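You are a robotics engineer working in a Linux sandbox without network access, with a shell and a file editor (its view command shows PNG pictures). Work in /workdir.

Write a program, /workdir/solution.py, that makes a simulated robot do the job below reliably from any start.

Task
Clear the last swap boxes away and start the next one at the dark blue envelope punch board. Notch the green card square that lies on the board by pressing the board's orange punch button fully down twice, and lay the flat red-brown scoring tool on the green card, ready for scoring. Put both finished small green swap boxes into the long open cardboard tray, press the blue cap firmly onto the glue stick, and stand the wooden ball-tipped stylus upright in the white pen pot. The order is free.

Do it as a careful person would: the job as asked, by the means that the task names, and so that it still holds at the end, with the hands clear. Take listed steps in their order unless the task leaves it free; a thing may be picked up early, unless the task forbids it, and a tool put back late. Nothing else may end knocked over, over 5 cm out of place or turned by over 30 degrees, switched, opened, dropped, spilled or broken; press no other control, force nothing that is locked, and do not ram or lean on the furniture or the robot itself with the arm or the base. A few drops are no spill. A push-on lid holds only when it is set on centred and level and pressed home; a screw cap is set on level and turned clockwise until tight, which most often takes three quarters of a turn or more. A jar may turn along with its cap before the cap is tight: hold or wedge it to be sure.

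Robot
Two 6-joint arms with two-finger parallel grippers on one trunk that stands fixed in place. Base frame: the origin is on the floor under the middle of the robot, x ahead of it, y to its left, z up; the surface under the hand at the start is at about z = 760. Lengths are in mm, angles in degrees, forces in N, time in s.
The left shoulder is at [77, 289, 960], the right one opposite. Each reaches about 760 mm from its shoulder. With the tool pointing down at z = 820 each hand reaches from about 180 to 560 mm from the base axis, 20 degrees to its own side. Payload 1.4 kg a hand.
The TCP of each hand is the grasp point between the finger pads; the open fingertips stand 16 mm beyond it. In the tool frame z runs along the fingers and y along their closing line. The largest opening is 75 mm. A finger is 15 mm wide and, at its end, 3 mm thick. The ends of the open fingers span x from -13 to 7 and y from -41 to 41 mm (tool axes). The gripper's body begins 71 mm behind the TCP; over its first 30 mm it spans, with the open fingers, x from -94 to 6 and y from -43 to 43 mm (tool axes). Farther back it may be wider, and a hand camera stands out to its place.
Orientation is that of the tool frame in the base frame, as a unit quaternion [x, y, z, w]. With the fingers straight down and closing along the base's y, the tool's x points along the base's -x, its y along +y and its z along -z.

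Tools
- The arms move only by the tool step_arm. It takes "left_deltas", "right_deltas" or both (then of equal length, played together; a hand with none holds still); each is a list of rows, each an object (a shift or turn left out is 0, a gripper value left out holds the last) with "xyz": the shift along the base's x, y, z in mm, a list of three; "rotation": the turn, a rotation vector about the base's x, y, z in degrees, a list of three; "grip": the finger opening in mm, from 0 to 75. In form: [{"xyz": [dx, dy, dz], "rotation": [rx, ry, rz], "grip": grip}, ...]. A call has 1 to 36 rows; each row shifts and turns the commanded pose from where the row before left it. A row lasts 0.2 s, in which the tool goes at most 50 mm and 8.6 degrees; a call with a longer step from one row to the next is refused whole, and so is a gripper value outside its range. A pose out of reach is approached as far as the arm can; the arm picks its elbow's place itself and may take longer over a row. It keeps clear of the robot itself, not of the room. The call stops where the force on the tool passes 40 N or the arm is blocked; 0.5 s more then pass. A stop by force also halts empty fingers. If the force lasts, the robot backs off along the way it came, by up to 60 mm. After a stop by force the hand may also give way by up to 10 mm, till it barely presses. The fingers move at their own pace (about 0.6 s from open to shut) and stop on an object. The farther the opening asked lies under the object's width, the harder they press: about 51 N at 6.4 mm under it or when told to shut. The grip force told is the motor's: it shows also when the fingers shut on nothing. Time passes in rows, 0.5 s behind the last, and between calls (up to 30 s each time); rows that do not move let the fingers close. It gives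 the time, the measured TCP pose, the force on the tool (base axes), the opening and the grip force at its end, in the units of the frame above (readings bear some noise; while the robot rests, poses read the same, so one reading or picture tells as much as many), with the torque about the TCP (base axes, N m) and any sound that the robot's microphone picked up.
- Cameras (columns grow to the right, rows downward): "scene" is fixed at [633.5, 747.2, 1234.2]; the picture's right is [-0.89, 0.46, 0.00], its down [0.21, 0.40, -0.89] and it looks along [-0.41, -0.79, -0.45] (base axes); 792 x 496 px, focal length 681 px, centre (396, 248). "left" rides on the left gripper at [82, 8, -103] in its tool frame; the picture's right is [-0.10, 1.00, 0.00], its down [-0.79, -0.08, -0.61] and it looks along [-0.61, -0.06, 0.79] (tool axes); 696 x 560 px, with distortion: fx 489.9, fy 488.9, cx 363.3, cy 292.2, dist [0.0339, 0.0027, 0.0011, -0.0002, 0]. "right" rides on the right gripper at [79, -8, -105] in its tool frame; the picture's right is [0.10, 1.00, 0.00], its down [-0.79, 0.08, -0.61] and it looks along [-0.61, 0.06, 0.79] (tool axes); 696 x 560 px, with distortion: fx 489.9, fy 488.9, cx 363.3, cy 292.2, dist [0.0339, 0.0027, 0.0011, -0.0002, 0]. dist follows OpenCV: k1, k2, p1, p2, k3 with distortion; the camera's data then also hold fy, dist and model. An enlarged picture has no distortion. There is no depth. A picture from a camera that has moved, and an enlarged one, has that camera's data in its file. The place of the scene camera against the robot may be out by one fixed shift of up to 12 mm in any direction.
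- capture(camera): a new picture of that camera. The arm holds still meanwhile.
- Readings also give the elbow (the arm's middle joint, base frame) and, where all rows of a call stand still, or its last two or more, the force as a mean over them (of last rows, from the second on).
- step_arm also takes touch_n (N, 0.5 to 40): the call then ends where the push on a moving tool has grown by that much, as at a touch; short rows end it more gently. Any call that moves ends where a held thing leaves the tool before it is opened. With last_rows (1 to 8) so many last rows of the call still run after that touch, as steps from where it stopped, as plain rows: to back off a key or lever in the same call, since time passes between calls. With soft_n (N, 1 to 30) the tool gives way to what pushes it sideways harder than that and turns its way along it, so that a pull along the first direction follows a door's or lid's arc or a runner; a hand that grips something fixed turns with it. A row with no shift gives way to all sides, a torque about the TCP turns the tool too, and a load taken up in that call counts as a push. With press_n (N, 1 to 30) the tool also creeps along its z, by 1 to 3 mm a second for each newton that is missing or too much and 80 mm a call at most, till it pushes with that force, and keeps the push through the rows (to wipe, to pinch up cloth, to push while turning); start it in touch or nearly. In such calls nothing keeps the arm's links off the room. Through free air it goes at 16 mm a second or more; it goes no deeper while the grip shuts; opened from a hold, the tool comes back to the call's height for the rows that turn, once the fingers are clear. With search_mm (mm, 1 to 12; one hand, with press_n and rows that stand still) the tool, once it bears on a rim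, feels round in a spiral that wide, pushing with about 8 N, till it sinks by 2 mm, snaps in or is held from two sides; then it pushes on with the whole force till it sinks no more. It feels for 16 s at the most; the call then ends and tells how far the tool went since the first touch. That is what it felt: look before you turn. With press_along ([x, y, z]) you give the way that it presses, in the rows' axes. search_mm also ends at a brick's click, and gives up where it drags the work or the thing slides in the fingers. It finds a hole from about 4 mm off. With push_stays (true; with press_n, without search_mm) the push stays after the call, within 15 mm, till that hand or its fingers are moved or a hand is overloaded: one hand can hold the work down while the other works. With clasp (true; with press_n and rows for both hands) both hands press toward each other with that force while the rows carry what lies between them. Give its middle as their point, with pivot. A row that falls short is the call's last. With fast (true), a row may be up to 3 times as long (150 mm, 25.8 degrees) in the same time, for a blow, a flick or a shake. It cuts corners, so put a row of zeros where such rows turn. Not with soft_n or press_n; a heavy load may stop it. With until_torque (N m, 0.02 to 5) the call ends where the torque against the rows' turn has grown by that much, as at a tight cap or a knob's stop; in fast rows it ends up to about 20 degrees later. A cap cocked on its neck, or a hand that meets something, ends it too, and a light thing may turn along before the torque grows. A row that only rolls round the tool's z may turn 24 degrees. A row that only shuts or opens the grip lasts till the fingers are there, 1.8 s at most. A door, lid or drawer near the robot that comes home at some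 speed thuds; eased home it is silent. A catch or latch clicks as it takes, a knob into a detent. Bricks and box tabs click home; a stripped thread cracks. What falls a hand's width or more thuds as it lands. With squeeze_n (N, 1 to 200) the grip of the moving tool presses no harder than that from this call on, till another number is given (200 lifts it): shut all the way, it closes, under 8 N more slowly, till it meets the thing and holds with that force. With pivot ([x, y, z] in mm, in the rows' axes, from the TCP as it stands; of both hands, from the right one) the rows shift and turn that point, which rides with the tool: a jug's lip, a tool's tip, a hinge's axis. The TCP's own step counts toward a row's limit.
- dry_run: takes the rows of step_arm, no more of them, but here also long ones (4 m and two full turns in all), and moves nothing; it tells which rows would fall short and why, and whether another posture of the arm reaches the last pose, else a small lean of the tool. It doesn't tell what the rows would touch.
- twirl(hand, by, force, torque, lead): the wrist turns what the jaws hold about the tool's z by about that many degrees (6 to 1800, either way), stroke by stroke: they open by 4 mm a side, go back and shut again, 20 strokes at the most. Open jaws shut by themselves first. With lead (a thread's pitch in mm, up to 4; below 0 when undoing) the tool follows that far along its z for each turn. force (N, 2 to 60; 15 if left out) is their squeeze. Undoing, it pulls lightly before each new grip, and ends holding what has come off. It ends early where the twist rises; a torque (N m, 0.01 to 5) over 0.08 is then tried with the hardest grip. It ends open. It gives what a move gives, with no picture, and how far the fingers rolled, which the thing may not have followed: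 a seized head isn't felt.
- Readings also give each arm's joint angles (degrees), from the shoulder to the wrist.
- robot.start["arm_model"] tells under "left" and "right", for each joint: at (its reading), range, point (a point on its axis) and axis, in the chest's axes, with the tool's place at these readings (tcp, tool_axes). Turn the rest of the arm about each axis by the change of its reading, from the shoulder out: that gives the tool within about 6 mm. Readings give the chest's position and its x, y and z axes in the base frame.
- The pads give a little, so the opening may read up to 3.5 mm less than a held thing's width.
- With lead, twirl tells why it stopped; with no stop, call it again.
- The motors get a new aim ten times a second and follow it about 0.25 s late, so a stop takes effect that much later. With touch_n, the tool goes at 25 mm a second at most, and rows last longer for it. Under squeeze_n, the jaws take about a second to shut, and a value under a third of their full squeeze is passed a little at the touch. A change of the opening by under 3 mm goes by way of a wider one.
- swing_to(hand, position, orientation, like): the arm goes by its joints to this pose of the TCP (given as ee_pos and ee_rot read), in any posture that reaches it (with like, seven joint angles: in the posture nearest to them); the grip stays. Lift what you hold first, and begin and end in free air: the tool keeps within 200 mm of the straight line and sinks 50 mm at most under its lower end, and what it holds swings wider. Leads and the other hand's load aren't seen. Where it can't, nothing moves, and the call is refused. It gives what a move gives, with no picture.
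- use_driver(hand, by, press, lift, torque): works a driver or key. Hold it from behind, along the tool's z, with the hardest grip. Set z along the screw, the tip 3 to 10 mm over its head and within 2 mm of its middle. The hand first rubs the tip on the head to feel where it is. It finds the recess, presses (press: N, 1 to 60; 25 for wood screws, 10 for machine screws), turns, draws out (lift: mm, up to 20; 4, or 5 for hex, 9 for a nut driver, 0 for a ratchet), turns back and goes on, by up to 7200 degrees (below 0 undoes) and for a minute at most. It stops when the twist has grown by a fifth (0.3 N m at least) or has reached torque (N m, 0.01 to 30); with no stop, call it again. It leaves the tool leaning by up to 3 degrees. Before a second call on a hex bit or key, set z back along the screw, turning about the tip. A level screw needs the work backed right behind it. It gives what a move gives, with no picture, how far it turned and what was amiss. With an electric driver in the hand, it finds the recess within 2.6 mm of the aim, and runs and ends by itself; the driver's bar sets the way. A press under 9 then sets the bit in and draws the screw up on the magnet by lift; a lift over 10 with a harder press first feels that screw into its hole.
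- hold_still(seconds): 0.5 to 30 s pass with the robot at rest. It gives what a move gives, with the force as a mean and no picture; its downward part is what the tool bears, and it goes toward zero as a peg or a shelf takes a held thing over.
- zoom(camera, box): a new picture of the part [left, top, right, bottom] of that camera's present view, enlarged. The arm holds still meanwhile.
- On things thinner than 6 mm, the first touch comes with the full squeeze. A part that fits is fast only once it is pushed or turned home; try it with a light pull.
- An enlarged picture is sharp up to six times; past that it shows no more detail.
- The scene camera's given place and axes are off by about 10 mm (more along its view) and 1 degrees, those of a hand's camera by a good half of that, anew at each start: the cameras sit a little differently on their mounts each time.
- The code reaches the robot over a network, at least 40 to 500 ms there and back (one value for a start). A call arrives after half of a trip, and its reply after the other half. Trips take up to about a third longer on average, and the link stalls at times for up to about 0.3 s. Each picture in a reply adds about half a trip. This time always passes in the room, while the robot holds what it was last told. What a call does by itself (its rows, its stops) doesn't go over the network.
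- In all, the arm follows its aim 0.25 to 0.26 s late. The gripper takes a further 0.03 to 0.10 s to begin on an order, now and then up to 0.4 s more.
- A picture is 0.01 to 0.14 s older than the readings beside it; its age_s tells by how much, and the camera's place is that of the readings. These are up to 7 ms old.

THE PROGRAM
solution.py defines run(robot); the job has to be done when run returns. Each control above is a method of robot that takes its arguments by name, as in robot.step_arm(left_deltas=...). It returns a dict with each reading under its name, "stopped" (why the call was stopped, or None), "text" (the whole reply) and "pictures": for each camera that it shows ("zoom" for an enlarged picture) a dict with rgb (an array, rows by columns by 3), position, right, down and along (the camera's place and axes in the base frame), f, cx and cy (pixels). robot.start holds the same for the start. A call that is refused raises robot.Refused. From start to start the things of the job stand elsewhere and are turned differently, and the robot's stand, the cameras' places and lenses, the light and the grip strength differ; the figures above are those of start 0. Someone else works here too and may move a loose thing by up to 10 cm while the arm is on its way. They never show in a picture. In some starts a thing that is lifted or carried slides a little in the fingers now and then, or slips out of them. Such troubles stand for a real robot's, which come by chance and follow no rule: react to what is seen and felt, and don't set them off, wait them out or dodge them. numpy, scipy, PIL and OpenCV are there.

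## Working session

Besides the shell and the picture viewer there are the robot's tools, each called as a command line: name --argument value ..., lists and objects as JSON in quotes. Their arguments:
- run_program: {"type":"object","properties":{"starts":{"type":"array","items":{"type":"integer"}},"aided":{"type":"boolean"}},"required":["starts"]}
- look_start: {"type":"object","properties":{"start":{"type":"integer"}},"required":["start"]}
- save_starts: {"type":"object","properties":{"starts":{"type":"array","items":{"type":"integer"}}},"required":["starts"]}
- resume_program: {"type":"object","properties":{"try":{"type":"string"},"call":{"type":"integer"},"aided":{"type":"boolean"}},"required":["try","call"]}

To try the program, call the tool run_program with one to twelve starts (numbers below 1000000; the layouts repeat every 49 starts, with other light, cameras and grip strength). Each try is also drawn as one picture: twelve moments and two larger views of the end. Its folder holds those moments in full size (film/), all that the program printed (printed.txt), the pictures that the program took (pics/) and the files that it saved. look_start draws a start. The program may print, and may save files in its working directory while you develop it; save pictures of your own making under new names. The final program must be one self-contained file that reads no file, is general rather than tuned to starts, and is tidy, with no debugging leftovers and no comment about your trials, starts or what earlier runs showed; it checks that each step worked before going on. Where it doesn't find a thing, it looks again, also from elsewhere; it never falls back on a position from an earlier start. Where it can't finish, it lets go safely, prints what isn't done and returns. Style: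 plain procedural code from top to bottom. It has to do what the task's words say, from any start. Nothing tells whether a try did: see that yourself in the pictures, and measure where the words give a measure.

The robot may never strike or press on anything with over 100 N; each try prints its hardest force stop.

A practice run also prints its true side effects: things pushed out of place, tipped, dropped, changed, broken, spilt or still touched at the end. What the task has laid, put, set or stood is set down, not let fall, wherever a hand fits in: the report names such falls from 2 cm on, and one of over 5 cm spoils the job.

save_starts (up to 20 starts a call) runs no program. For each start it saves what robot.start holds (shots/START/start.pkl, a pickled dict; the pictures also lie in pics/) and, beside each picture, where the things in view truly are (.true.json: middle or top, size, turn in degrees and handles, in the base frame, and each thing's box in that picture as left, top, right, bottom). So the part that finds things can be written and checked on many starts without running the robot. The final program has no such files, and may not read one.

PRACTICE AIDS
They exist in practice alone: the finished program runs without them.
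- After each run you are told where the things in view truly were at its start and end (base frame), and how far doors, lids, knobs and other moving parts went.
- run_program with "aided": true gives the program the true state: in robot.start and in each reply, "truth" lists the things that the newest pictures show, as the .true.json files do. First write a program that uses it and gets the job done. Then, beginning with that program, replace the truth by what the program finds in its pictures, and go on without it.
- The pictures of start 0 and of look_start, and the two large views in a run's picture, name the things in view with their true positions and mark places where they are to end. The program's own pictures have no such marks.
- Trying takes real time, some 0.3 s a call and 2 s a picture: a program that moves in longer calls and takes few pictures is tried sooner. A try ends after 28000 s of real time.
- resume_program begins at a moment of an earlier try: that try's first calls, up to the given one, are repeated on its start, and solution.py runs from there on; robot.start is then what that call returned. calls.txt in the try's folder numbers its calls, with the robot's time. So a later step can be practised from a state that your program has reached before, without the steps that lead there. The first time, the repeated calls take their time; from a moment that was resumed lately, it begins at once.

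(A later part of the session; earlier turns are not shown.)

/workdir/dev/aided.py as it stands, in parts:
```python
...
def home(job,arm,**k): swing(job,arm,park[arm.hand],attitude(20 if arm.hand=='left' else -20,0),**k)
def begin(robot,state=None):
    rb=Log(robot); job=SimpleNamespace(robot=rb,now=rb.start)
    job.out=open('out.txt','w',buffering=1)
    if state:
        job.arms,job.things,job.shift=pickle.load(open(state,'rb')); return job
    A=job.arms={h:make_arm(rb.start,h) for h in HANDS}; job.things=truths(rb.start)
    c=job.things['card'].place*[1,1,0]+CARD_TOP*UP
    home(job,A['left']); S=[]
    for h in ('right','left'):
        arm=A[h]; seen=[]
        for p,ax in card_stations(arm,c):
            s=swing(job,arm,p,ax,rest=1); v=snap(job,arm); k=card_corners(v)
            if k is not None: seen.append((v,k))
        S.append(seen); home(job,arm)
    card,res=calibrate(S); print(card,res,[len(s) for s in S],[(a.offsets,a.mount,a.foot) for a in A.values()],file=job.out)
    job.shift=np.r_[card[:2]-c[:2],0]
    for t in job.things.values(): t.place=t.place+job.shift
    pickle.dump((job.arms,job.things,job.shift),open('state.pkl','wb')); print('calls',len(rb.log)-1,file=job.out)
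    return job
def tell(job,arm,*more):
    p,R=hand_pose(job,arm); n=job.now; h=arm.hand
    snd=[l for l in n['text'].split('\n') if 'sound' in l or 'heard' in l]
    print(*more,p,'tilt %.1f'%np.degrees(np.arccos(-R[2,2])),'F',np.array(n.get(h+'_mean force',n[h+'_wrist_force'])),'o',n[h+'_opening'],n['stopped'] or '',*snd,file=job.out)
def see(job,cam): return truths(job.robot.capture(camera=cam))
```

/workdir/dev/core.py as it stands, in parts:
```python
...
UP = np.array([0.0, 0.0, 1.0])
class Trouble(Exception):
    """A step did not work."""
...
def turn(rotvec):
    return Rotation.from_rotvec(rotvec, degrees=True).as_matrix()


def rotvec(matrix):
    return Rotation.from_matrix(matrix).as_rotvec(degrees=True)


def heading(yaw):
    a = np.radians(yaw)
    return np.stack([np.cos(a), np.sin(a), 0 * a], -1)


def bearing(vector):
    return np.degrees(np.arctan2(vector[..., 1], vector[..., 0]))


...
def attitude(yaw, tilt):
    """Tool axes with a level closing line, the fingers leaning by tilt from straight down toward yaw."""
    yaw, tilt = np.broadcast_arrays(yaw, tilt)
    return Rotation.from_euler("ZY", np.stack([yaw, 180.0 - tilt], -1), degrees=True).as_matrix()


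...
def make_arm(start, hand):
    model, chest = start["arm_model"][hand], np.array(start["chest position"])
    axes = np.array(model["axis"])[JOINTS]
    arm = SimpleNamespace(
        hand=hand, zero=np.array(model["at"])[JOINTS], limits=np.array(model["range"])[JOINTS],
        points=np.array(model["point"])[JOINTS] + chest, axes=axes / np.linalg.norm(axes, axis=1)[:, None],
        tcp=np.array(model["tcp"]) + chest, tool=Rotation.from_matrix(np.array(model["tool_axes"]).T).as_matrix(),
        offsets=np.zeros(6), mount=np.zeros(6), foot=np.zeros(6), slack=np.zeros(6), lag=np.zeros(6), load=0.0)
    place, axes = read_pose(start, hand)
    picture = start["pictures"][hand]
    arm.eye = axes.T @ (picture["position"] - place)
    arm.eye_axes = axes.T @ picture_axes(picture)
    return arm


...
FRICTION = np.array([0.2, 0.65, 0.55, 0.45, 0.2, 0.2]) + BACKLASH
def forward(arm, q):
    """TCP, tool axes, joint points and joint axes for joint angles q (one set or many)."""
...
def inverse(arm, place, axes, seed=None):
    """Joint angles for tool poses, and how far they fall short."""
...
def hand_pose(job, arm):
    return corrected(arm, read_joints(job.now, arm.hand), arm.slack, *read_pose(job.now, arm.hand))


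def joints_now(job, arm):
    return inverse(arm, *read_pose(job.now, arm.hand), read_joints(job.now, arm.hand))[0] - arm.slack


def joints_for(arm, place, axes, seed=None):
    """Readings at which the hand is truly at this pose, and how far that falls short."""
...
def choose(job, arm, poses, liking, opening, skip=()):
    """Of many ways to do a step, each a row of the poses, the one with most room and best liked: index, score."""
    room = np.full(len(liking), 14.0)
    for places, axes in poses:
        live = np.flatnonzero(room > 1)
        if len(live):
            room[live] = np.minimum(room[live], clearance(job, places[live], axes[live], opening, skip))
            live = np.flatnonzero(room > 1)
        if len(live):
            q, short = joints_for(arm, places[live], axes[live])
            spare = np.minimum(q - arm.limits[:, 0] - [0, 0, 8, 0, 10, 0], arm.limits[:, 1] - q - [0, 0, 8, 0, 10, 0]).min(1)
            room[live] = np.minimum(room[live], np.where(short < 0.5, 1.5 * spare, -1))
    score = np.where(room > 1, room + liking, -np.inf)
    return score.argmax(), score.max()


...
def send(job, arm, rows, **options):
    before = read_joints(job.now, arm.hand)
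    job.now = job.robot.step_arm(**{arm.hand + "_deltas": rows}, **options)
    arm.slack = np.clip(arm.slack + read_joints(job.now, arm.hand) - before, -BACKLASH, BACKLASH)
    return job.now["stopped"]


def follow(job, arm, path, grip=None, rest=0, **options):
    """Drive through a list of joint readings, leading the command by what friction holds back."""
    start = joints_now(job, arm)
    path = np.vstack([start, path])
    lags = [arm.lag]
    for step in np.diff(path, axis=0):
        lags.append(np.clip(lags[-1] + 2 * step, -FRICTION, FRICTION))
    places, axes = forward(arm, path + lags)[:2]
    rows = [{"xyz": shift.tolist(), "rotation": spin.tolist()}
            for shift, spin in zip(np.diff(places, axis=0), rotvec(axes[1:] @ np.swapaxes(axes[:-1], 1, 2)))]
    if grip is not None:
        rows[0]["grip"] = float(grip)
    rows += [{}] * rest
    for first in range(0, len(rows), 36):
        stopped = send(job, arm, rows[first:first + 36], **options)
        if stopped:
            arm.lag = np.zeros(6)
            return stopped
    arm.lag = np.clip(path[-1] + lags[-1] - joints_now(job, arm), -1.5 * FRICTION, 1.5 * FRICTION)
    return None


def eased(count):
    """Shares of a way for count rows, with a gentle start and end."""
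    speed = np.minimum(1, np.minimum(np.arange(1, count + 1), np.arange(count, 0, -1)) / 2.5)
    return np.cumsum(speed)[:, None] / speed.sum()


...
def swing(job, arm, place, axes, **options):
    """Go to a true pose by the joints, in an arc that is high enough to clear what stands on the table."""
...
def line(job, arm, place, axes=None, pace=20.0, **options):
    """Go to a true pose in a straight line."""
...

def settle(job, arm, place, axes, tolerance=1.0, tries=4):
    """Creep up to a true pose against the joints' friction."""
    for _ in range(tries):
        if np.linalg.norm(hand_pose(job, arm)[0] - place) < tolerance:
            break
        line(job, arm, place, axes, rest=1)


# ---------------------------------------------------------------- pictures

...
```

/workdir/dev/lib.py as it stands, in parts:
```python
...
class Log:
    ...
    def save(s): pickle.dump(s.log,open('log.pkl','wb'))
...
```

```bash
cd /workdir; sed -i 's/^FRICTION = .*/FRICTION = np.array([0.17, 0.74, 0.27, 0.45, 0.33, 0.4]) + BACKLASH/' dev/core.py
cat > solution.py <<'E'
import sys; sys.path.insert(0,'/workdir/dev')
from aided import *
def run(robot):
    job=begin(robot,'/workdir/runs/009_start34/state.pkl'); T=job.things
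    for h,p,yaw in (('right',np.array([549,-25,900.]),30),('left',np.array([549,25,900.]),-30)):
        arm=job.arms[h]; ax=attitude(yaw,35); B=turn(yaw*UP); side=B[:,1]
        swing(job,arm,p+20*UP,ax,rest=1); print(joints_now(job,arm),file=job.out)
        for mode in ('re','settle'):
            E=[];F=[]
            for i in range(8):
                if mode=='re' or i==0: line(job,arm,p+18*UP+5*side,ax)
                line(job,arm,p,ax,pace=6,rest=1); a,R=hand_pose(job,arm); E.append(np.r_[(a-p)@B,rotvec(R@ax.T)@B])
                if mode=='re':
                    follow(job,arm,joints_for(arm,a-np.arange(2,13,2)[:,None]*UP,np.tile(R,(6,1,1)))[0]); F.append((hand_pose(job,arm)[0]-a)@B)
            print(h,mode,'\n',np.array(E).T,'\n',np.array(F).T,file=job.out)
        home(job,arm)
E
```

```text
(no output)
```

resume_program --try "009_start34" --call 35

```text
start 34: the program ran to its end; ended at 182 s after 70 calls; force stops 0; side effects: none; picture: runs/012_start34/film.png
truly, at the start (base frame, mm): orange punch button middle [399.0, 50.0, 787.0], slid to -0.0 (shut 0.0, open 8.0); swap box middle [549.0, 215.0, 773.0], turned -90.0 degrees; cardboard tray top [296.0, 332.0, 764.0], turned -174.0 degrees; swap box middle [549.0, 125.0, 773.0], turned -90.0 degrees; glue stick middle [549.0, 15.0, 804.0], turned -90.0 degrees; scoring tool middle [213.0, -185.0, 763.0], turned -96.0 degrees; card square middle [335.0, 50.0, 768.0]; ball stylus middle [444.0, -280.0, 764.0], turned 44.0 degrees; pen pot top [362.0, -179.0, 764.0], turned -97.0 degrees; pen pot middle [362.0, -179.0, 809.0], turned -97.0 degrees; envelope punch board middle [341.0, 49.0, 771.0], turned -90.0 degrees; cardboard tray middle [296.0, 332.0, 774.0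], turned -174.0 degrees; glue stick cap middle [550.0, -70.0, 778.0], turned -90.0 degrees; circle punch lever middle [547.0, -276.0, 802.0], turned to -0.0 degrees (shut 0.0, open 7.0); circle punch middle [553.0, -275.0, 775.0], turned -86.0 degrees; heart punch lever middle [554.0, -385.0, 803.0], turned to -0.0 degrees (shut 0.0, open 7.0)
truly, at the end (base frame, mm): orange punch button middle [399.0, 50.0, 787.0], slid to -0.0 (shut 0.0, open 8.0); swap box middle [549.0, 215.0, 773.0], turned -90.0 degrees; cardboard tray top [296.0, 332.0, 764.0], turned -174.0 degrees; swap box middle [549.0, 125.0, 773.0], turned -90.0 degrees; glue stick middle [549.0, 15.0, 804.0], turned -90.0 degrees; scoring tool middle [213.0, -185.0, 763.0], turned -96.0 degrees; card square middle [335.0, 50.0, 768.0]; ball stylus middle [444.0, -280.0, 764.0], turned 44.0 degrees; pen pot top [362.0, -179.0, 764.0], turned -97.0 degrees; cardboard tray middle [296.0, 332.0, 774.0], turned -174.0 degrees; pen pot middle [362.0, -179.0, 809.0], turned -97.0 degrees; heart punch lever middle [554.0, -385.0, 803.0], turned to -0.0 degrees (shut 0.0, open 7.0); circle punch lever middle [547.0, -276.0, 802.0], turned to -0.0 degrees (shut 0.0, open 7.0); card square middle [554.0, 386.0, 763.0]; flower embosser lever middle [563.0, -501.0, 808.0], turned to -0.0 degrees (shut 0.0, open 7.0); heart punch middle [558.0, -385.0, 775.0], turned -95.0 degrees
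truly, parts that move: orange punch button slides from 0 (shut) to 8 (open) mm: -0 at the start, -0 to -0 on the way, -0 at the end; circle punch lever turns from 0 (shut) to 7 (open) degrees: -0 at the start, -0 to -0 on the way, -0 at the end; heart punch lever turns from 0 (shut) to 7 (open) degrees: -0 at the start, -0 to -0 on the way, -0 at the end; flower embosser lever turns from 0 (shut) to 7 (open) degrees: -0 at the start, -0 to -0 on the way, -0 at the end
```

```bash
cd /workdir; cat runs/012*/out.txt
```

```text
[30.4 42.6 61.8 35.7 89.2 -1.4]
right re 
 [[-0.9 -0.2  4.3  2.4  3.3  0.1  3.4  2.7]
 [ 1.2  2.1  1.3  1.2  0.5 -0.1  0.8  1.5]
 [-1.3 -0.1  8.9  6.7  3.5  2.1  5.9  6. ]
 [-0.3  0.1 -0.2 -0.1 -0.1  0.  -0.1 -0.1]
 [ 0.5 -0.1 -1.2 -0.9 -0.5 -0.2 -0.9 -0.8]
 [ 0.5  0.4  0.6  0.3  0.1 -0.2  0.1 -0. ]] 
 [[ -0.4  -0.9   0.2   1.3  -1.    1.3   0.1   1.8]
 [  0.9   0.1  -1.    0.2  -0.1   0.6   0.3   0.6]
 [-11.  -12.1 -12.1 -11.1 -13.6 -10.6 -12.1  -9.2]]
right settle 
 [[ 2.  -1.5 -0.7  0.6 -1.  -0.1  2.4 -1. ]
 [ 0.3  0.1 -0.6  0.3 -0.   0.8  0.8  0.7]
 [ 2.5 -2.6 -1.   1.2 -2.   1.1  1.4 -3.4]
 [ 0.   0.2  0.1  0.2  0.   0.1  0.1 -0.1]
 [-0.5  0.3  0.  -0.1  0.3  0.2 -0.5  0.3]
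 [-0.1  0.3  0.1 -0.1  0.2  0.1  0.1 -0.2]] 
 []
[29.8 45.7 58.2 39.3 90.   1.5]
left re 
 [[ 0.6  1.6  3.3  0.1  3.   0.9  1.9  3.6]
 [-0.3 -0.2 -1.4 -0.1  0.4 -0.3 -0.9  0.5]
 [-2.5  3.9  5.   0.5  5.2 -1.4  3.5 10.3]
 [-0.   0.2 -0.2 -0.1 -0.   0.2 -0.1  0.1]
 [-0.  -0.1 -0.8 -0.  -0.8 -0.1 -0.4 -0.7]
 [ 0.1 -0.1 -0.3  0.2 -0.  -0.1 -0.1  0. ]] 
 [[  0.4  -1.9   1.    1.2   0.3   1.9  -0.6  -1. ]
 [ -1.1  -0.3  -0.6   0.2  -0.4  -0.5  -0.7  -0.6]
 [-11.4 -16.3 -11.4  -8.4 -14.   -7.1 -12.8 -15.5]]
left settle 
 [[ 1.8 -0.4 -0.7 -0.7  1.  -0.1 -0.   0. ]
 [ 0.3 -0.1  0.3 -0.2 -0.6 -1.7  0.1 -0.3]
 [ 1.  -2.  -0.4 -0.4  0.5 -0.  -0.1 -0.1]
 [ 0.   0.   0.1  0.   0.1 -0.1 -0.1 -0.1]
 [-0.5  0.1  0.2  0.2 -0.4  0.1  0.   0. ]
 [-0.1  0.1  0.1 -0.1 -0.1 -0.2 -0.  -0. ]] 
 []
```

```bash
cd /workdir; cat > solution.py <<'E'
import sys; sys.path.insert(0,'/workdir/dev')
from aided import *
def run(robot):
    job=begin(robot,'/workdir/runs/009_start34/state.pkl'); T=job.things
    np.set_printoptions(precision=2)
    h,p,yaw=('right',np.array([549,-25,900.]),30)
    arm=job.arms[h]; ax=attitude(yaw,35); B=turn(yaw*UP); side=B[:,1]
    swing(job,arm,p,ax,rest=1); q0=joints_now(job,arm); p0=hand_pose(job,arm)[0]
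    def rec(t): print(t,joints_now(job,arm)-q0,(hand_pose(job,arm)[0]-p0)@B,'%.1f'%job.now['time'],file=job.out)
    for n in (12,4):
      for i in range(5):
        send(job,arm,[{'xyz':[0,0,12]}]*3); send(job,arm,[{'xyz':[0,0,-36/n]}]*n); rec(n)
        if i<2:
            send(job,arm,[{}]*3); rec('  rows'); job.now=job.robot.hold_still(seconds=3); rec('  hold')
    for i in range(12):
        send(job,arm,[{'xyz':[0,0,-1.5]}]); rec('step')
E
```

```text
(no output)
```

resume_program --try "009_start34" --call 35

```text
start 34: the program ran to its end; ended at 131 s after 41 calls; force stops 0; side effects: none; picture: runs/013_start34/film.png
truly, at the start (base frame, mm): orange punch button middle [399.0, 50.0, 787.0], slid to -0.0 (shut 0.0, open 8.0); swap box middle [549.0, 215.0, 773.0], turned -90.0 degrees; cardboard tray top [296.0, 332.0, 764.0], turned -174.0 degrees; swap box middle [549.0, 125.0, 773.0], turned -90.0 degrees; glue stick middle [549.0, 15.0, 804.0], turned -90.0 degrees; scoring tool middle [213.0, -185.0, 763.0], turned -96.0 degrees; card square middle [335.0, 50.0, 768.0]; ball stylus middle [444.0, -280.0, 764.0], turned 44.0 degrees; pen pot top [362.0, -179.0, 764.0], turned -97.0 degrees; pen pot middle [362.0, -179.0, 809.0], turned -97.0 degrees; envelope punch board middle [341.0, 49.0, 771.0], turned -90.0 degrees; cardboard tray middle [296.0, 332.0, 774.0], turned -174.0 degrees; glue stick cap middle [550.0, -70.0, 778.0], turned -90.0 degrees; circle punch lever middle [547.0, -276.0, 802.0], turned to -0.0 degrees (shut 0.0, open 7.0); circle punch middle [553.0, -275.0, 775.0], turned -86.0 degrees; heart punch lever middle [554.0, -385.0, 803.0], turned to -0.0 degrees (shut 0.0, open 7.0)
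truly, at the end (base frame, mm): orange punch button middle [399.0, 50.0, 787.0], slid to -0.0 (shut 0.0, open 8.0); swap box middle [549.0, 215.0, 773.0], turned -90.0 degrees; cardboard tray top [296.0, 332.0, 764.0], turned -174.0 degrees; swap box middle [549.0, 125.0, 773.0], turned -90.0 degrees; glue stick middle [549.0, 15.0, 804.0], turned -90.0 degrees; scoring tool middle [213.0, -185.0, 763.0], turned -96.0 degrees; card square middle [335.0, 50.0, 768.0]; ball stylus middle [444.0, -280.0, 764.0], turned 44.0 degrees; pen pot top [362.0, -179.0, 764.0], turned -97.0 degrees; glue stick cap middle [550.0, -70.0, 778.0], turned -90.0 degrees; grid paper pad middle [649.0, 35.0, 762.0], turned -86.0 degrees; cardboard tray middle [296.0, 332.0, 774.0], turned -174.0 degrees; envelope punch board middle [341.0, 49.0, 771.0], turned -90.0 degrees; web address sign middle [760.0, 50.0, 764.0]; pen pot middle [362.0, -179.0, 809.0], turned -97.0 degrees; circle punch lever middle [547.0, -276.0, 802.0], turned to -0.0 degrees (shut 0.0, open 7.0)
truly, parts that move: orange punch button slides from 0 (shut) to 8 (open) mm: -0 at the start, -0 to -0 on the way, -0 at the end; circle punch lever turns from 0 (shut) to 7 (open) degrees: -0 at the start, -0 to -0 on the way, -0 at the end; heart punch lever turns from 0 (shut) to 7 (open) degrees: -0 at the start, -0 to -0 on the way, -0 at the end; flower embosser lever turns from 0 (shut) to 7 (open) degrees: -0 at the start, -0 to -0 on the way, -0 at the end
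```

```bash
cd /workdir; cat runs/013*/out.txt
```

```text
12 [ 0.09  0.21 -0.29 -0.41  0.02  0.07] [2.58 0.91 0.49] 71.8
  rows [ 0.09  0.22 -0.26 -0.46  0.02  0.07] [2.67 0.87 0.31] 73.0
  hold [ 0.07  0.29 -0.36 -0.32 -0.01  0.07] [2.51 0.84 0.03] 76.6
12 [ 0.02  0.18 -0.17 -0.36 -0.04  0.05] [ 1.97  0.33 -0.03] 80.9
  rows [ 0.02  0.17 -0.1  -0.42 -0.03  0.06] [ 1.87  0.39 -0.22] 82.1
  hold [ 0.03  0.15 -0.02 -0.48 -0.03  0.06] [ 1.81  0.42 -0.41] 85.7
12 [ 0.05  0.14 -0.35 -0.18 -0.03  0.05] [2.04 0.67 1.17] 89.9
12 [ 0.05  0.15 -0.55 -0.22 -0.08  0.06] [3.07 0.8  2.38] 94.1
12 [ 0.05  0.2  -0.23 -0.47  0.    0.04] [2.57 0.57 0.32] 98.3
4 [ 0.08  0.2  -0.65 -0.15  0.04  0.05] [3.16 0.73 2.38] 101.0
  rows [ 0.08  0.16 -0.62 -0.17 -0.06  0.09] [3.16 1.09 2.58] 102.2
  hold [ 0.11  0.26 -0.78  0.03  0.03  0.08] [3.   1.06 2.29] 105.8
4 [-0.02  0.21 -0.71 -0.12 -0.09 -0.01] [3.28 0.14 2.56] 108.3
  rows [ 0.09  0.19 -0.46 -0.23  0.02  0.07] [2.63 0.91 1.42] 109.5
  hold [ 0.08  0.28 -0.58 -0.08 -0.01  0.07] [2.56 0.94 1.13] 113.1
4 [-0.01  0.22 -0.75 -0.09 -0.09 -0.  ] [3.3  0.23 2.66] 115.7
4 [-0.01  0.3  -0.24 -0.2  -0.11  0.04] [ 1.48  0.23 -0.98] 118.2
4 [ 0.08  0.29 -0.87  0.09  0.02  0.06] [3.1  0.88 2.49] 120.9
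step [ 0.02  0.29 -0.55 -0.37 -0.1   0.04] [3.43 0.55 1.24] 121.8
step [ 0.09  0.25  0.13 -0.87  0.03  0.07] [ 2.56  0.92 -1.56] 122.6
step [ 0.07  0.27  0.17 -1.03  0.04  0.05] [ 3.    0.66 -1.7 ] 123.4
step [ 0.01  0.4   0.25 -1.26 -0.08  0.01] [ 3.35  0.35 -3.05] 124.2
step [ 0.04  0.33  0.74 -1.69 -0.09  0.06] [ 2.95  0.63 -4.62] 125.0
step [ 0.09  0.29  1.52 -2.3   0.03  0.07] [ 1.86  0.86 -7.94] 125.8
step [ 0.05  0.29  1.55 -2.47 -0.08  0.06] [ 2.37  0.7  -7.9 ] 126.6
step [ 0.02  0.39  1.93 -2.74 -0.15  0.06] [  1.66   0.61 -10.62] 127.4
step [ 0.    0.41  1.93 -2.85 -0.14  0.04] [  2.08   0.38 -10.57] 128.2
step [ 0.02  0.39  2.38 -3.39 -0.1   0.05] [  2.13   0.44 -12.18] 129.0
step [ 0.09  0.49  2.66 -3.65  0.02  0.07] [  1.72   0.76 -14.47] 129.8
step [ 0.05  0.48  2.77 -3.87 -0.08  0.07] [  2.1    0.65 -14.61] 130.6
```

```bash
cd /workdir/dev; python3 - <<'E'
s=open('core.py').read()
a=s.index('def follow('); b=s.index('def eased')
s=s[:a]+'''def drive(job, arm, aims, grip=None, rest=0, **options):
    """Command a list of joint angles, and keep track of how far the command leads the arm."""
    places, axes = forward(arm, np.vstack([joints_now(job, arm) + arm.lead, aims]))[:2]
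    rows = []
    for shift, spin in zip(np.diff(places, axis=0), rotvec(axes[1:] @ np.swapaxes(axes[:-1], 1, 2))):
        parts = int(max(np.linalg.norm(shift) / 45, np.linalg.norm(spin) / 8)) + 1
        rows += [{"xyz": (shift / parts).tolist(), "rotation": (spin / parts).tolist()} for _ in range(parts)]
    if grip is not None:
        rows[0]["grip"] = float(grip)
    rows += [{}] * rest
    for first in range(0, len(rows), 36):
        stopped = send(job, arm, rows[first:first + 36], **options)
        if stopped or "commanded pose is now" in job.now["text"]:
            arm.lead = np.zeros(6)
            return stopped or "fell short"
    arm.lead = aims[-1] - joints_now(job, arm)
    return None


def follow(job, arm, path, **options):
    """Drive through a list of joint readings, leading the command by what friction holds back."""
    lags = [np.clip(arm.lead, -FRICTION, FRICTION)]
    for step in np.diff(np.vstack([joints_now(job, arm), path]), axis=0):
        lags.append(np.clip(lags[-1] + 2 * step, -FRICTION, FRICTION))
    return drive(job, arm, path + lags[1:], **options)


def push(job, arm, shift, pace=5.0, **options):
    """Shift the commanded pose, whether or not the hand can follow."""
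    aim = joints_now(job, arm) + arm.lead
    place, axes = forward(arm, aim)[:2]
    count = int(np.linalg.norm(shift) / pace) + 1
    places = place + np.arange(1, count + 1)[:, None] / count * shift
    return drive(job, arm, inverse(arm, places, np.tile(axes, (count, 1, 1)), np.tile(aim, (count, 1)))[0], **options)


def set_grip(job, arm, opening, **options):
    aim = joints_now(job, arm) + arm.lead
    send(job, arm, [{"grip": float(opening)}, {}], **options)
    arm.lead = aim - joints_now(job, arm)
    return job.now[arm.hand + "_opening"]


'''+s[b:]
s=s.replace("lag=np.zeros(6), load","lead=np.zeros(6), load")
a=s.index('def settle('); b=s.index('# ---------------------------------------------------------------- pictures')
s=s[:a]+'''def sink(job, arm, place, step=4.0):
    """Go down to a true place in short steps, each of which makes up for what the last one strayed."""
    for _ in range(30):
        miss = place - hand_pose(job, arm)[0]
        if miss[2] > -1.5:
            break
        before = joints_now(job, arm)
        across = np.cross(UP, heading(bearing(place - arm.points[0])))
        wanted = miss @ across / np.linalg.norm((place - arm.points[0])[:2]) * 57.3 * arm.axes[0][2]
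        slack = np.sign(wanted) * FRICTION[0] - np.clip(arm.lead[0], -FRICTION[0], FRICTION[0]) if abs(wanted) > 0.07 else 0.0
        extra = 0.6 * np.radians(slack) * arm.axes[0][2] * np.linalg.norm((place - arm.points[0])[:2]) * across
        stopped = push(job, arm, np.r_[0.7 * miss[:2], max(miss[2], -step)] + extra, rest=1)
        if stopped:
            raise Trouble("the hand met something on its way down")
    return np.linalg.norm(miss[:2])


'''+s[b:]
s=s.replace("[0, 0, 8, 0, 10, 0], arm.limits[:, 1]","[0, 0, 36, 0, 10, 0], arm.limits[:, 1]")
open('core.py','w').write(s)
s=open('aided.py').read()
s=s.replace("open(state,'rb')); return job","open(state,'rb'))\n        for a in job.arms.values(): a.lead=getattr(a,'lag',None) if not hasattr(a,'lead') else a.lead\n        return job")
open('aided.py','w').write(s)
E
cat > ../solution.py <<'E'
import sys; sys.path.insert(0,'/workdir/dev')
from aided import *
def run(robot):
    job=begin(robot,'/workdir/runs/009_start34/state.pkl'); T=job.things
    for h,p,yaw in (('right',np.array([549,-25,900.]),30),('left',np.array([549,25,900.]),-30)):
        arm=job.arms[h]; ax=attitude(yaw,35); B=turn(yaw*UP); side=B[:,1]; rng=np.random.default_rng(0)
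        E=[];F=[];G=[]
        for i in range(8):
            swing(job,arm,p+[*rng.uniform(-30,30,2),45],ax); line(job,arm,p+22*UP,ax,rest=1); G.append((hand_pose(job,arm)[0]-p)@B)
            sink(job,arm,p); a,R=hand_pose(job,arm); E.append(np.r_[(a-p)@B,rotvec(R@ax.T)@B])
            push(job,arm,-12*UP,pace=2.5); F.append((hand_pose(job,arm)[0]-p)@B)
        print(h,'\n',np.array(G).T,'\n',np.array(E).T,'\n',np.array(F).T,file=job.out)
        home(job,arm)
E
```

```text
(no output)
```

resume_program --try "009_start34" --call 35

```text
start 34: the program ran to its end; ended at 249 s after 137 calls; force stops 0; side effects: none; picture: runs/014_start34/film.png
truly, at the start (base frame, mm): orange punch button middle [399.0, 50.0, 787.0], slid to -0.0 (shut 0.0, open 8.0); swap box middle [549.0, 215.0, 773.0], turned -90.0 degrees; cardboard tray top [296.0, 332.0, 764.0], turned -174.0 degrees; swap box middle [549.0, 125.0, 773.0], turned -90.0 degrees; glue stick middle [549.0, 15.0, 804.0], turned -90.0 degrees; scoring tool middle [213.0, -185.0, 763.0], turned -96.0 degrees; card square middle [335.0, 50.0, 768.0]; ball stylus middle [444.0, -280.0, 764.0], turned 44.0 degrees; pen pot top [362.0, -179.0, 764.0], turned -97.0 degrees; pen pot middle [362.0, -179.0, 809.0], turned -97.0 degrees; envelope punch board middle [341.0, 49.0, 771.0], turned -90.0 degrees; cardboard tray middle [296.0, 332.0, 774.0], turned -174.0 degrees; glue stick cap middle [550.0, -70.0, 778.0], turned -90.0 degrees; circle punch lever middle [547.0, -276.0, 802.0], turned to -0.0 degrees (shut 0.0, open 7.0); circle punch middle [553.0, -275.0, 775.0], turned -86.0 degrees; heart punch lever middle [554.0, -385.0, 803.0], turned to -0.0 degrees (shut 0.0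, open 7.0)
truly, at the end (base frame, mm): orange punch button middle [399.0, 50.0, 787.0], slid to -0.0 (shut 0.0, open 8.0); swap box middle [549.0, 215.0, 773.0], turned -90.0 degrees; cardboard tray top [296.0, 332.0, 764.0], turned -174.0 degrees; swap box middle [549.0, 125.0, 773.0], turned -90.0 degrees; glue stick middle [549.0, 15.0, 804.0], turned -90.0 degrees; scoring tool middle [213.0, -185.0, 763.0], turned -96.0 degrees; card square middle [335.0, 50.0, 768.0]; ball stylus middle [444.0, -280.0, 764.0], turned 44.0 degrees; pen pot top [362.0, -179.0, 764.0], turned -97.0 degrees; cardboard tray middle [296.0, 332.0, 774.0], turned -174.0 degrees; pen pot middle [362.0, -179.0, 809.0], turned -97.0 degrees; heart punch lever middle [554.0, -385.0, 803.0], turned to -0.0 degrees (shut 0.0, open 7.0); card square middle [554.0, 386.0, 763.0]; circle punch lever middle [547.0, -276.0, 802.0], turned to -0.0 degrees (shut 0.0, open 7.0); flower embosser lever middle [563.0, -501.0, 808.0], turned to -0.0 degrees (shut 0.0, open 7.0); heart punch middle [558.0, -385.0, 775.0], turned -95.0 degrees
truly, parts that move: orange punch button slides from 0 (shut) to 8 (open) mm: -0 at the start, -0 to -0 on the way, -0 at the end; circle punch lever turns from 0 (shut) to 7 (open) degrees: -0 at the start, -0 to -0 on the way, -0 at the end; heart punch lever turns from 0 (shut) to 7 (open) degrees: -0 at the start, -0 to -0 on the way, -0 at the end; flower embosser lever turns from 0 (shut) to 7 (open) degrees: -0 at the start, -0 to -0 on the way, -0 at the end
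```

```bash
cd /workdir; cat runs/014*/out.txt
```

```text
right 
 [[ 1.7  2.4  2.6  1.3  1.4 -0.4  0.7  1.2]
 [ 3.   2.6  1.6  1.9  1.5  3.   2.1  2.5]
 [20.5 23.9 26.6 23.  23.2 20.8 23.  21. ]] 
 [[-1.2 -0.4 -0.5 -0.3  0.  -0.9 -1.5 -0.6]
 [-1.7 -1.1  1.  -1.3 -0.4 -0.5 -0.1 -0.1]
 [ 0.4 -2.5  0.5 -0.9  0.8  0.7 -0.9 -0.9]
 [-0.2 -0.  -0.1 -0.2 -0.1 -0.2  0.2  0.1]
 [ 0.6  0.2  0.3  0.2  0.2  0.7  0.4  0.7]
 [ 0.1  0.1  0.6  0.5  0.3  0.   0.3  0.2]] 
 [[ -1.1   0.5  -0.9   0.8  -0.4   0.6  -1.7   0.8]
 [ -1.   -1.4   1.4  -1.3  -0.5  -1.4  -0.4  -0.2]
 [ -6.5 -10.8 -10.1  -7.9  -9.1  -6.6 -11.5  -8.9]]
left 
 [[ 4.3  1.9  2.3  3.7  4.4  2.2  3.5  3.6]
 [-1.3 -0.4 -0.6 -0.1 -0.  -0.4 -0.3 -1.1]
 [20.9 19.8 19.5 21.6 17.9 16.  16.8 19.5]] 
 [[-1.2  0.1 -0.5 -0.9  0.1 -0.4 -0.8 -0.3]
 [ 0.   0.1 -1.1 -0.4 -0.8  0.4  0.5  0.3]
 [ 1.2 -0.1  1.  -0.8  1.1 -1.4 -1.3 -1.2]
 [ 0.2  0.2  0.1  0.1  0.2  0.3  0.1  0.3]
 [-0.4  0.  -0.5  0.2  0.7 -0.3 -0.5 -0.6]
 [-0.3 -0.2 -0.3  0.1 -0.  -0.4 -0.5 -0.2]] 
 [[ -0.    1.3  -0.2  -0.6   0.6   0.1  -0.3   0.5]
 [ -0.    1.2  -0.3  -0.3   0.2   0.3   0.9   1. ]
 [ -4.7  -7.7  -6.3 -10.7  -8.  -10.4  -8.3  -9.5]]
```

```bash
cd /workdir; cat > solution.py <<'E'
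import sys; sys.path.insert(0,'/workdir/dev')
from aided import *
def run(robot):
    job=begin(robot,'/workdir/runs/009_start34/state.pkl'); arm=job.arms['right']; T=job.things
    def rep(*a):
        t=see(job,'right'); c,s=t.get('cap'),t.get('stick'); p,R=hand_pose(job,arm)
        print(*a,'cap-stick',(c.place-s.place)@B,'stick',s.place,'tilts',c.t['tilt'],s.t['tilt'],'F',np.array(job.now['right_wrist_force'])@B,'heard' in job.now['text'],job.now['stopped'] or '',file=job.out); return c,s
    ax=attitude(28,33); B=turn(28*UP); p=T['cap'].place*[1,1,0]+785*UP
    swing(job,arm,p+60*UP,ax,grip=45); line(job,arm,p+20*UP,ax,rest=1); sink(job,arm,p)
    set_grip(job,arm,0); c,s=rep('shut'); off=hand_pose(job,arm)[0]-c.place
    line(job,arm,p+105*UP,ax); S=s.place
    for o in [(0,0),(2,0),(-2,0),(0,2),(3,0),(-3,0),(0,-3),(4,0),(-4,0),(0,4),(5.5,0)]:
        q=S*[1,1,0]+off+(845+14+4)*UP+B@[*o,0]
        line(job,arm,q+20*UP,ax,rest=1); sink(job,arm,q); print(o,(hand_pose(job,arm)[0]-q)@B,file=job.out); rep(' ')
        for i in range(2):
            push(job,arm,-9*UP,pace=2.5); c,s=rep(' ')
        if 'heard' in job.now['text'] or s.t['tilt']>20: break
        line(job,arm,hand_pose(job,arm)[0]+30*UP,ax,pace=6); c,s=rep('   up'); S=s.place
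    job.robot.save()
E
```

```text
(no output)
```

resume_program --try "009_start34" --call 35 --aided true

```text
start 34: the program ran to its end; ended at 217 s after 157 calls; force stops 0; side effects: glue stick cap is still touched; picture: runs/015_start34/film.png
truly, at the start (base frame, mm): orange punch button middle [399.0, 50.0, 787.0], slid to -0.0 (shut 0.0, open 8.0); swap box middle [549.0, 215.0, 773.0], turned -90.0 degrees; cardboard tray top [296.0, 332.0, 764.0], turned -174.0 degrees; swap box middle [549.0, 125.0, 773.0], turned -90.0 degrees; glue stick middle [549.0, 15.0, 804.0], turned -90.0 degrees; scoring tool middle [213.0, -185.0, 763.0], turned -96.0 degrees; card square middle [335.0, 50.0, 768.0]; ball stylus middle [444.0, -280.0, 764.0], turned 44.0 degrees; pen pot top [362.0, -179.0, 764.0], turned -97.0 degrees; pen pot middle [362.0, -179.0, 809.0], turned -97.0 degrees; envelope punch board middle [341.0, 49.0, 771.0], turned -90.0 degrees; cardboard tray middle [296.0, 332.0, 774.0], turned -174.0 degrees; glue stick cap middle [550.0, -70.0, 778.0], turned -90.0 degrees; circle punch lever middle [547.0, -276.0, 802.0], turned to -0.0 degrees (shut 0.0, open 7.0); circle punch middle [553.0, -275.0, 775.0], turned -86.0 degrees; heart punch lever middle [554.0, -385.0, 803.0], turned to -0.0 degrees (shut 0.0, open 7.0)
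truly, at the end (base frame, mm): orange punch button middle [399.0, 50.0, 787.0], slid to -0.0 (shut 0.0, open 8.0); swap box middle [549.0, 215.0, 773.0], turned -90.0 degrees; cardboard tray top [296.0, 332.0, 764.0], turned -174.0 degrees; swap box middle [549.0, 125.0, 773.0], turned -90.0 degrees; glue stick middle [551.0, 16.0, 804.0], turned -90.0 degrees; scoring tool middle [213.0, -185.0, 763.0], turned -96.0 degrees; card square middle [335.0, 50.0, 768.0]; pen pot top [362.0, -179.0, 764.0], turned -97.0 degrees; glue stick cap middle [559.0, 21.0, 890.0], turned -91.0 degrees; grid paper pad middle [649.0, 35.0, 762.0], turned -86.0 degrees; cardboard tray middle [296.0, 332.0, 774.0], turned -174.0 degrees; web address sign middle [760.0, 50.0, 764.0]; envelope punch board middle [341.0, 49.0, 771.0], turned -90.0 degrees; pen pot middle [362.0, -179.0, 809.0], turned -97.0 degrees; circle punch lever middle [547.0, -276.0, 802.0], turned to -0.0 degrees (shut 0.0, open 7.0); circle punch middle [553.0, -275.0, 775.0], turned -86.0 degrees
truly, parts that move: orange punch button slides from 0 (shut) to 8 (open) mm: -0 at the start, -0 to -0 on the way, -0 at the end; circle punch lever turns from 0 (shut) to 7 (open) degrees: -0 at the start, -0 to -0 on the way, -0 at the end; heart punch lever turns from 0 (shut) to 7 (open) degrees: -0 at the start, -0 to -0 on the way, -0 at the end; flower embosser lever turns from 0 (shut) to 7 (open) degrees: -0 at the start, -0 to -0 on the way, -0 at the end
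```

```bash
cd /workdir; cat runs/015*/out.txt
```

```text
shut cap-stick [-39.5 -76.4 -26. ] stick [549.  15. 804.] tilts 0 0 F [ 0.7 -0.5  1.4] False 
(0, 0) [-0.5 -1.4 -0.5]
  cap-stick [-1.4 -0.4 58. ] stick [549.  15. 804.] tilts 1 0 F [ 2.1 -0.1  1.2] False 
  cap-stick [ 0.9 -0.5 53. ] stick [549.  15. 804.] tilts 0 0 F [1.9 0.7 1.9] False 
  cap-stick [ 3.6  0.4 50. ] stick [551.  16. 805.] tilts 1 3 F [6.3 1.3 3.1] False 
   up cap-stick [ 4.1  1.2 81. ] stick [549.  15. 804.] tilts 0 0 F [-7.4  0.2 -1.5] False 
(2, 0) [ 0.1 -0.2  1.2]
  cap-stick [ 1.4  0.4 59. ] stick [549.  15. 804.] tilts 0 0 F [5.7 0.6 0.3] False 
  cap-stick [ 1.4  0.4 50. ] stick [549.  15. 804.] tilts 0 0 F [ 0.8 -0.8  0.8] False 
  cap-stick [ 3.6  0.4 50. ] stick [551.  16. 805.] tilts 2 3 F [7.7 0.8 2.2] False 
   up cap-stick [ 5.4  1.7 82. ] stick [550.  15. 804.] tilts 0 0 F [8.1 0.7 2. ] False 
(-2, 0) [-1.1 -1.1 -0.5]
  cap-stick [-3.1  0.5 57. ] stick [550.  15. 804.] tilts 0 0 F [7.3 1.7 0.7] False 
  cap-stick [-2.2  0.1 53. ] stick [550.  15. 804.] tilts 0 0 F [5.3 0.9 0.6] False 
  cap-stick [-0.5 -0.9 45. ] stick [549.  15. 805.] tilts 0 0 F [4.7 0.1 1.2] False 
   up cap-stick [-2.2  0.1 79. ] stick [550.  15. 804.] tilts 0 0 F [-3.2 -0.8 -1.8] False 
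(0, 2) [-0.2 -0.2  0.9]
  cap-stick [ 0.1  2.2 59. ] stick [550.  15. 804.] tilts 1 0 F [3.7 0.8 1.8] False 
  cap-stick [ 0.1  2.2 50. ] stick [550.  15. 804.] tilts 1 0 F [4.2 1.7 2.3] False 
  cap-stick [ 3.2  1.7 50. ] stick [552.  17. 805.] tilts 2 4 F [7.4 0.7 3.6] False 
   up cap-stick [ 3.6  2.6 81. ] stick [550.  15. 804.] tilts 0 0 F [-5.8 -0.4 -1.1] False 
(3, 0) [-0.5 -0.9  1. ]
  cap-stick [ 2.2 -0.1 59. ] stick [550.  15. 804.] tilts 0 0 F [ 4.   0.8 -0.1] False 
  cap-stick [ 4.5 -0.1 55. ] stick [551.  16. 805.] tilts 1 2 F [9.5 0.5 2.1] False 
  cap-stick [ 6.7 -0.2 56. ] stick [553.  18. 805.] tilts 2 5 F [3.  0.5 2.4] False 
   up cap-stick [ 8.1  0.2 86. ] stick [550.  15. 804.] tilts 0 0 F [-11.9  -1.5  -2.6] False 
(-3, 0) [0.8 0.1 1.2]
  cap-stick [-2.6  1.4 59. ] stick [550.  15. 804.] tilts 0 0 F [5.1 0.8 0.5] False 
  cap-stick [-1.8  0.9 54. ] stick [552.  16. 805.] tilts 1 2 F [7.4 0.7 1.5] False 
  cap-stick [ 2.2 -0.1 52. ] stick [554.  19. 806.] tilts 3 7 F [ 5.9 -0.2  2.2] False 
   up cap-stick [ 4.9  0.8 84. ] stick [550.  16. 804.] tilts 0 0 F [-9.2 -1.3 -1.8] False 
(0, -3) [-1.   0.   0.8]
  cap-stick [-1.4 -2.6 58. ] stick [550.  16. 804.] tilts 0 0 F [6.6 0.8 0. ] False 
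  cap-stick [-1.4 -2.6 50. ] stick [550.  16. 805.] tilts 0 0 F [10.3  1.9  0.4] False 
  cap-stick [ 1.3 -1.8 50. ] stick [552.  17. 805.] tilts 1 3 F [4.4 0.8 1.6] False 
   up cap-stick [ 3.5 -1.9 87. ] stick [550.  16. 804.] tilts 0 0 F [ 0.9  0.8 -0.2] False 
(4, 0) [0.2 0.  0.3]
  cap-stick [ 3.6  0.4 59. ] stick [550.  16. 804.] tilts 0 0 F [3.4 0.1 1.4] False 
  cap-stick [ 6.3  1.2 55. ] stick [553.  17. 805.] tilts 1 3 F [5.  1.1 3.2] False 
  cap-stick [ 9.4  0.7 55. ] stick [555.  19. 806.] tilts 3 7 F [3.2 0.3 3.8] False 
   up cap-stick [13.4 -0.3 88. ] stick [550.  16. 804.] tilts 0 0 F [-13.9  -2.3  -1.8] False 
(-4, 0) [-0.3  0.2 -1. ]
  cap-stick [-4.5  0.1 57. ] stick [550.  16. 804.] tilts 0 0 F [6.2 0.6 1.2] False 
  cap-stick [-1.8  0.9 54. ] stick [552.  17. 805.] tilts 1 3 F [3.3 1.1 1.9] False 
  cap-stick [ 1.8  1.3 53. ] stick [554.  19. 805.] tilts 3 6 F [6.1 0.6 2. ] False 
   up cap-stick [ 1.9  3.5 85. ] stick [551.  16. 804.] tilts 0 0 F [-8.5 -0.5 -1.7] False 
(0, 4) [0.2 1.1 1. ]
  cap-stick [-0.8  4.9 59. ] stick [551.  16. 804.] tilts 0 0 F [ 7.3 -0.  -0.1] False 
  cap-stick [ 1.9  5.8 54. ] stick [551.  16. 805.] tilts 1 1 F [12.4  1.7  3. ] False 
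  cap-stick [ 5.5  6.1 55. ] stick [554.  18. 805.] tilts 3 5 F [8.  0.6 3.5] False 
   up cap-stick [ 6.  7. 86.] stick [551.  16. 804.] tilts 0 0 F [-10.3  -0.4  -2.4] False 
(5.5, 0) [-0.3 -0.1  0.2]
  cap-stick [ 4.5 -0.1 58. ] stick [551.  16. 804.] tilts 1 0 F [ 6.5  2.3 -1.1] False 
  cap-stick [ 5.8  0.3 55. ] stick [553.  17. 805.] tilts 1 3 F [8.9 1.4 1.4] False 
  cap-stick [ 8.1  0.2 56. ] stick [554.  18. 805.] tilts 2 5 F [5.  0.9 2.1] False 
   up cap-stick [ 9.4  0.7 86. ] stick [551.  16. 804.] tilts 0 0 F [-8.6 -1.2 -2. ] False 
```

```bash
cd /workdir
cd dev; python3 - <<'E'
s=open('core.py').read()
s=s.replace('''def set_grip(''','''def bear_down(job, arm, force, rows=5, **options):
    """Command the joints as far beyond where they stand as a straight downward force takes."""
    q = joints_now(job, arm)
    tcp, _, points, axes = forward(arm, q)
    lead = np.degrees(np.cross(axes, tcp - points) @ (-force * UP) / 1000 / STIFFNESS)
    return drive(job, arm, q + np.linspace(arm.lead, lead, rows + 1)[1:], **options)


def set_grip(''')
s=s.replace("FRICTION = np","STIFFNESS = np.array([80.0, 80.0, 80.0, 10.0, 10.0, 10.0])\nFRICTION = np")
open('core.py','w').write(s)
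E
cat > ../solution.py <<'E'
import sys; sys.path.insert(0,'/workdir/dev')
from aided import *
def run(robot):
    job=begin(robot,'/workdir/runs/009_start34/state.pkl'); arm=job.arms['right']; T=job.things
    p=T['button'].place*[1,1,0]+812*UP; ax=attitude(45,10)
    swing(job,arm,p+50*UP,ax,grip=0); line(job,arm,p+20*UP,ax,rest=1); sink(job,arm,p); tell(job,arm,'button',p)
    push(job,arm,-8*UP)
    for f in (4,8,12,16,20,24,28,32,36):
        s=bear_down(job,arm,f,rows=3,rest=2); t=see(job,'right'); tell(job,arm,f,t['button'].t['now'] if 'button' in t else None)
        if s: break
    bear_down(job,arm,0,rest=2); tell(job,arm,'off'); line(job,arm,p+20*UP,ax,rest=1); sink(job,arm,p); tell(job,arm,'again')
    for f in (15,22,30):
        send(job,arm,[{}]*12,press_n=f,press_along=[0,0,-1]); t=see(job,'right'); tell(job,arm,f,t['button'].t['now'] if 'button' in t else None)
        print([l for l in job.now['text'].split('\n') if not l.startswith(('left','right_','chest','time'))],file=job.out)
    job.robot.save()
E
```

```text
(no output)
```

resume_program --try "009_start34" --call 35 --aided true

```text
start 34: the program ran to its end; ended at 108 s after 37 calls; force stops 0; side effects: punch button is still touched; picture: runs/016_start34/film.png
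truly, at the start (base frame, mm): orange punch button middle [399.0, 50.0, 787.0], slid to -0.0 (shut 0.0, open 8.0); swap box middle [549.0, 215.0, 773.0], turned -90.0 degrees; cardboard tray top [296.0, 332.0, 764.0], turned -174.0 degrees; swap box middle [549.0, 125.0, 773.0], turned -90.0 degrees; glue stick middle [549.0, 15.0, 804.0], turned -90.0 degrees; scoring tool middle [213.0, -185.0, 763.0], turned -96.0 degrees; card square middle [335.0, 50.0, 768.0]; ball stylus middle [444.0, -280.0, 764.0], turned 44.0 degrees; pen pot top [362.0, -179.0, 764.0], turned -97.0 degrees; pen pot middle [362.0, -179.0, 809.0], turned -97.0 degrees; envelope punch board middle [341.0, 49.0, 771.0], turned -90.0 degrees; cardboard tray middle [296.0, 332.0, 774.0], turned -174.0 degrees; glue stick cap middle [550.0, -70.0, 778.0], turned -90.0 degrees; circle punch lever middle [547.0, -276.0, 802.0], turned to -0.0 degrees (shut 0.0, open 7.0); circle punch middle [553.0, -275.0, 775.0], turned -86.0 degrees; heart punch lever middle [554.0, -385.0, 803.0], turned to -0.0 degrees (shut 0.0, open 7.0)
truly, at the end (base frame, mm): orange punch button middle [399.0, 50.0, 786.0], slid to 1.1 (shut 0.0, open 8.0); swap box middle [549.0, 215.0, 773.0], turned -90.0 degrees; cardboard tray top [296.0, 332.0, 764.0], turned -174.0 degrees; swap box middle [549.0, 125.0, 773.0], turned -90.0 degrees; glue stick middle [549.0, 15.0, 804.0], turned -90.0 degrees; scoring tool middle [213.0, -185.0, 763.0], turned -96.0 degrees; card square middle [335.0, 50.0, 768.0]; ball stylus middle [444.0, -280.0, 764.0], turned 44.0 degrees; pen pot top [362.0, -179.0, 764.0], turned -97.0 degrees; envelope punch board middle [341.0, 49.0, 771.0], turned -90.0 degrees; glue stick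 cap middle [550.0, -70.0, 778.0], turned -90.0 degrees; cardboard tray middle [296.0, 332.0, 774.0], turned -174.0 degrees; pen pot middle [362.0, -179.0, 809.0], turned -97.0 degrees; grid paper pad middle [649.0, 35.0, 762.0], turned -86.0 degrees; circle punch lever middle [547.0, -276.0, 802.0], turned to -0.0 degrees (shut 0.0, open 7.0); web address sign middle [760.0, 50.0, 764.0]
truly, parts that move: orange punch button slides from 0 (shut) to 8 (open) mm: -0 at the start, -0 to 1.1 on the way, 1.1 at the end; circle punch lever turns from 0 (shut) to 7 (open) degrees: -0 at the start, -0 to -0 on the way, -0 at the end; heart punch lever turns from 0 (shut) to 7 (open) degrees: -0 at the start, -0 to -0 on the way, -0 at the end; flower embosser lever turns from 0 (shut) to 7 (open) degrees: -0 at the start, -0 to -0 on the way, -0 at the end
```

```bash
cd /workdir; cat runs/016*/out.txt | cut -c1-420
```

```text
button [396.1  50.  812. ] [395.2  47.7 810. ] tilt 9.7 F [3.8 4.2 0.5] o 0.0 
4 -0.0 [397.   49.7 807.1] tilt 10.0 F [-2.1 -2.3  1.9] o 0.0 
8 0.4 [396.6  49.1 805.5] tilt 9.7 F [-5.  -5.8  5.5] o 0.0 
12 0.6 [396.3  49.8 804.3] tilt 9.2 F [-0.1 -0.4 10.3] o 0.0 
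16 0.7 [395.9  49.9 803.3] tilt 8.7 F [-0.3 -0.4 14.7] o 0.0 
20 0.8 [396.1  49.7 801.9] tilt 8.3 F [-1.6 -1.6 18.6] o 0.0 
24 0.9 [395.8  49.8 800.5] tilt 7.5 F [-1.2 -0.  22. ] o 0.0 
28 1.1 [395.1  48.9 797.9] tilt 6.8 F [ 1.3  2.2 26.8] o 0.0 
32 0.0 [397.5  51.2 806.5] tilt 7.4 F [-0.9 -0.8 28.9] o 0.0 stopped in row 5 (right hand): the arm was blocked (hand on something outside); the commanded pose is now the measured one
off [397.5  51.3 806.6] tilt 7.4 F [-2.3 -2.7  3.8] o 0.0 
again [395.7  49.8 810.4] tilt 9.1 F [ 2.3  2.4 -0.5] o 0.0 
15 0.7 [397.3  51.7 804.3] tilt 10.0 F [ 4.   3.8 10.8] o 0.0 
["right joints allow a turn about the tool's z of: [120.0, -120.0]", 'stops so far: 1']
22 0.9 [397.1  52.  802.1] tilt 10.1 F [ 1.9  1.7 19.6] o 0.0 
["right joints allow a turn about the tool's z of: [120.0, -120.0]", 'stops so far: 1']
30 1.1 [397.1  51.8 800. ] tilt 10.1 F [-2.1 -2.7 26.4] o 0.0 
["right joints allow a turn about the tool's z of: [120.0, -120.0]", 'stops so far: 1']
```

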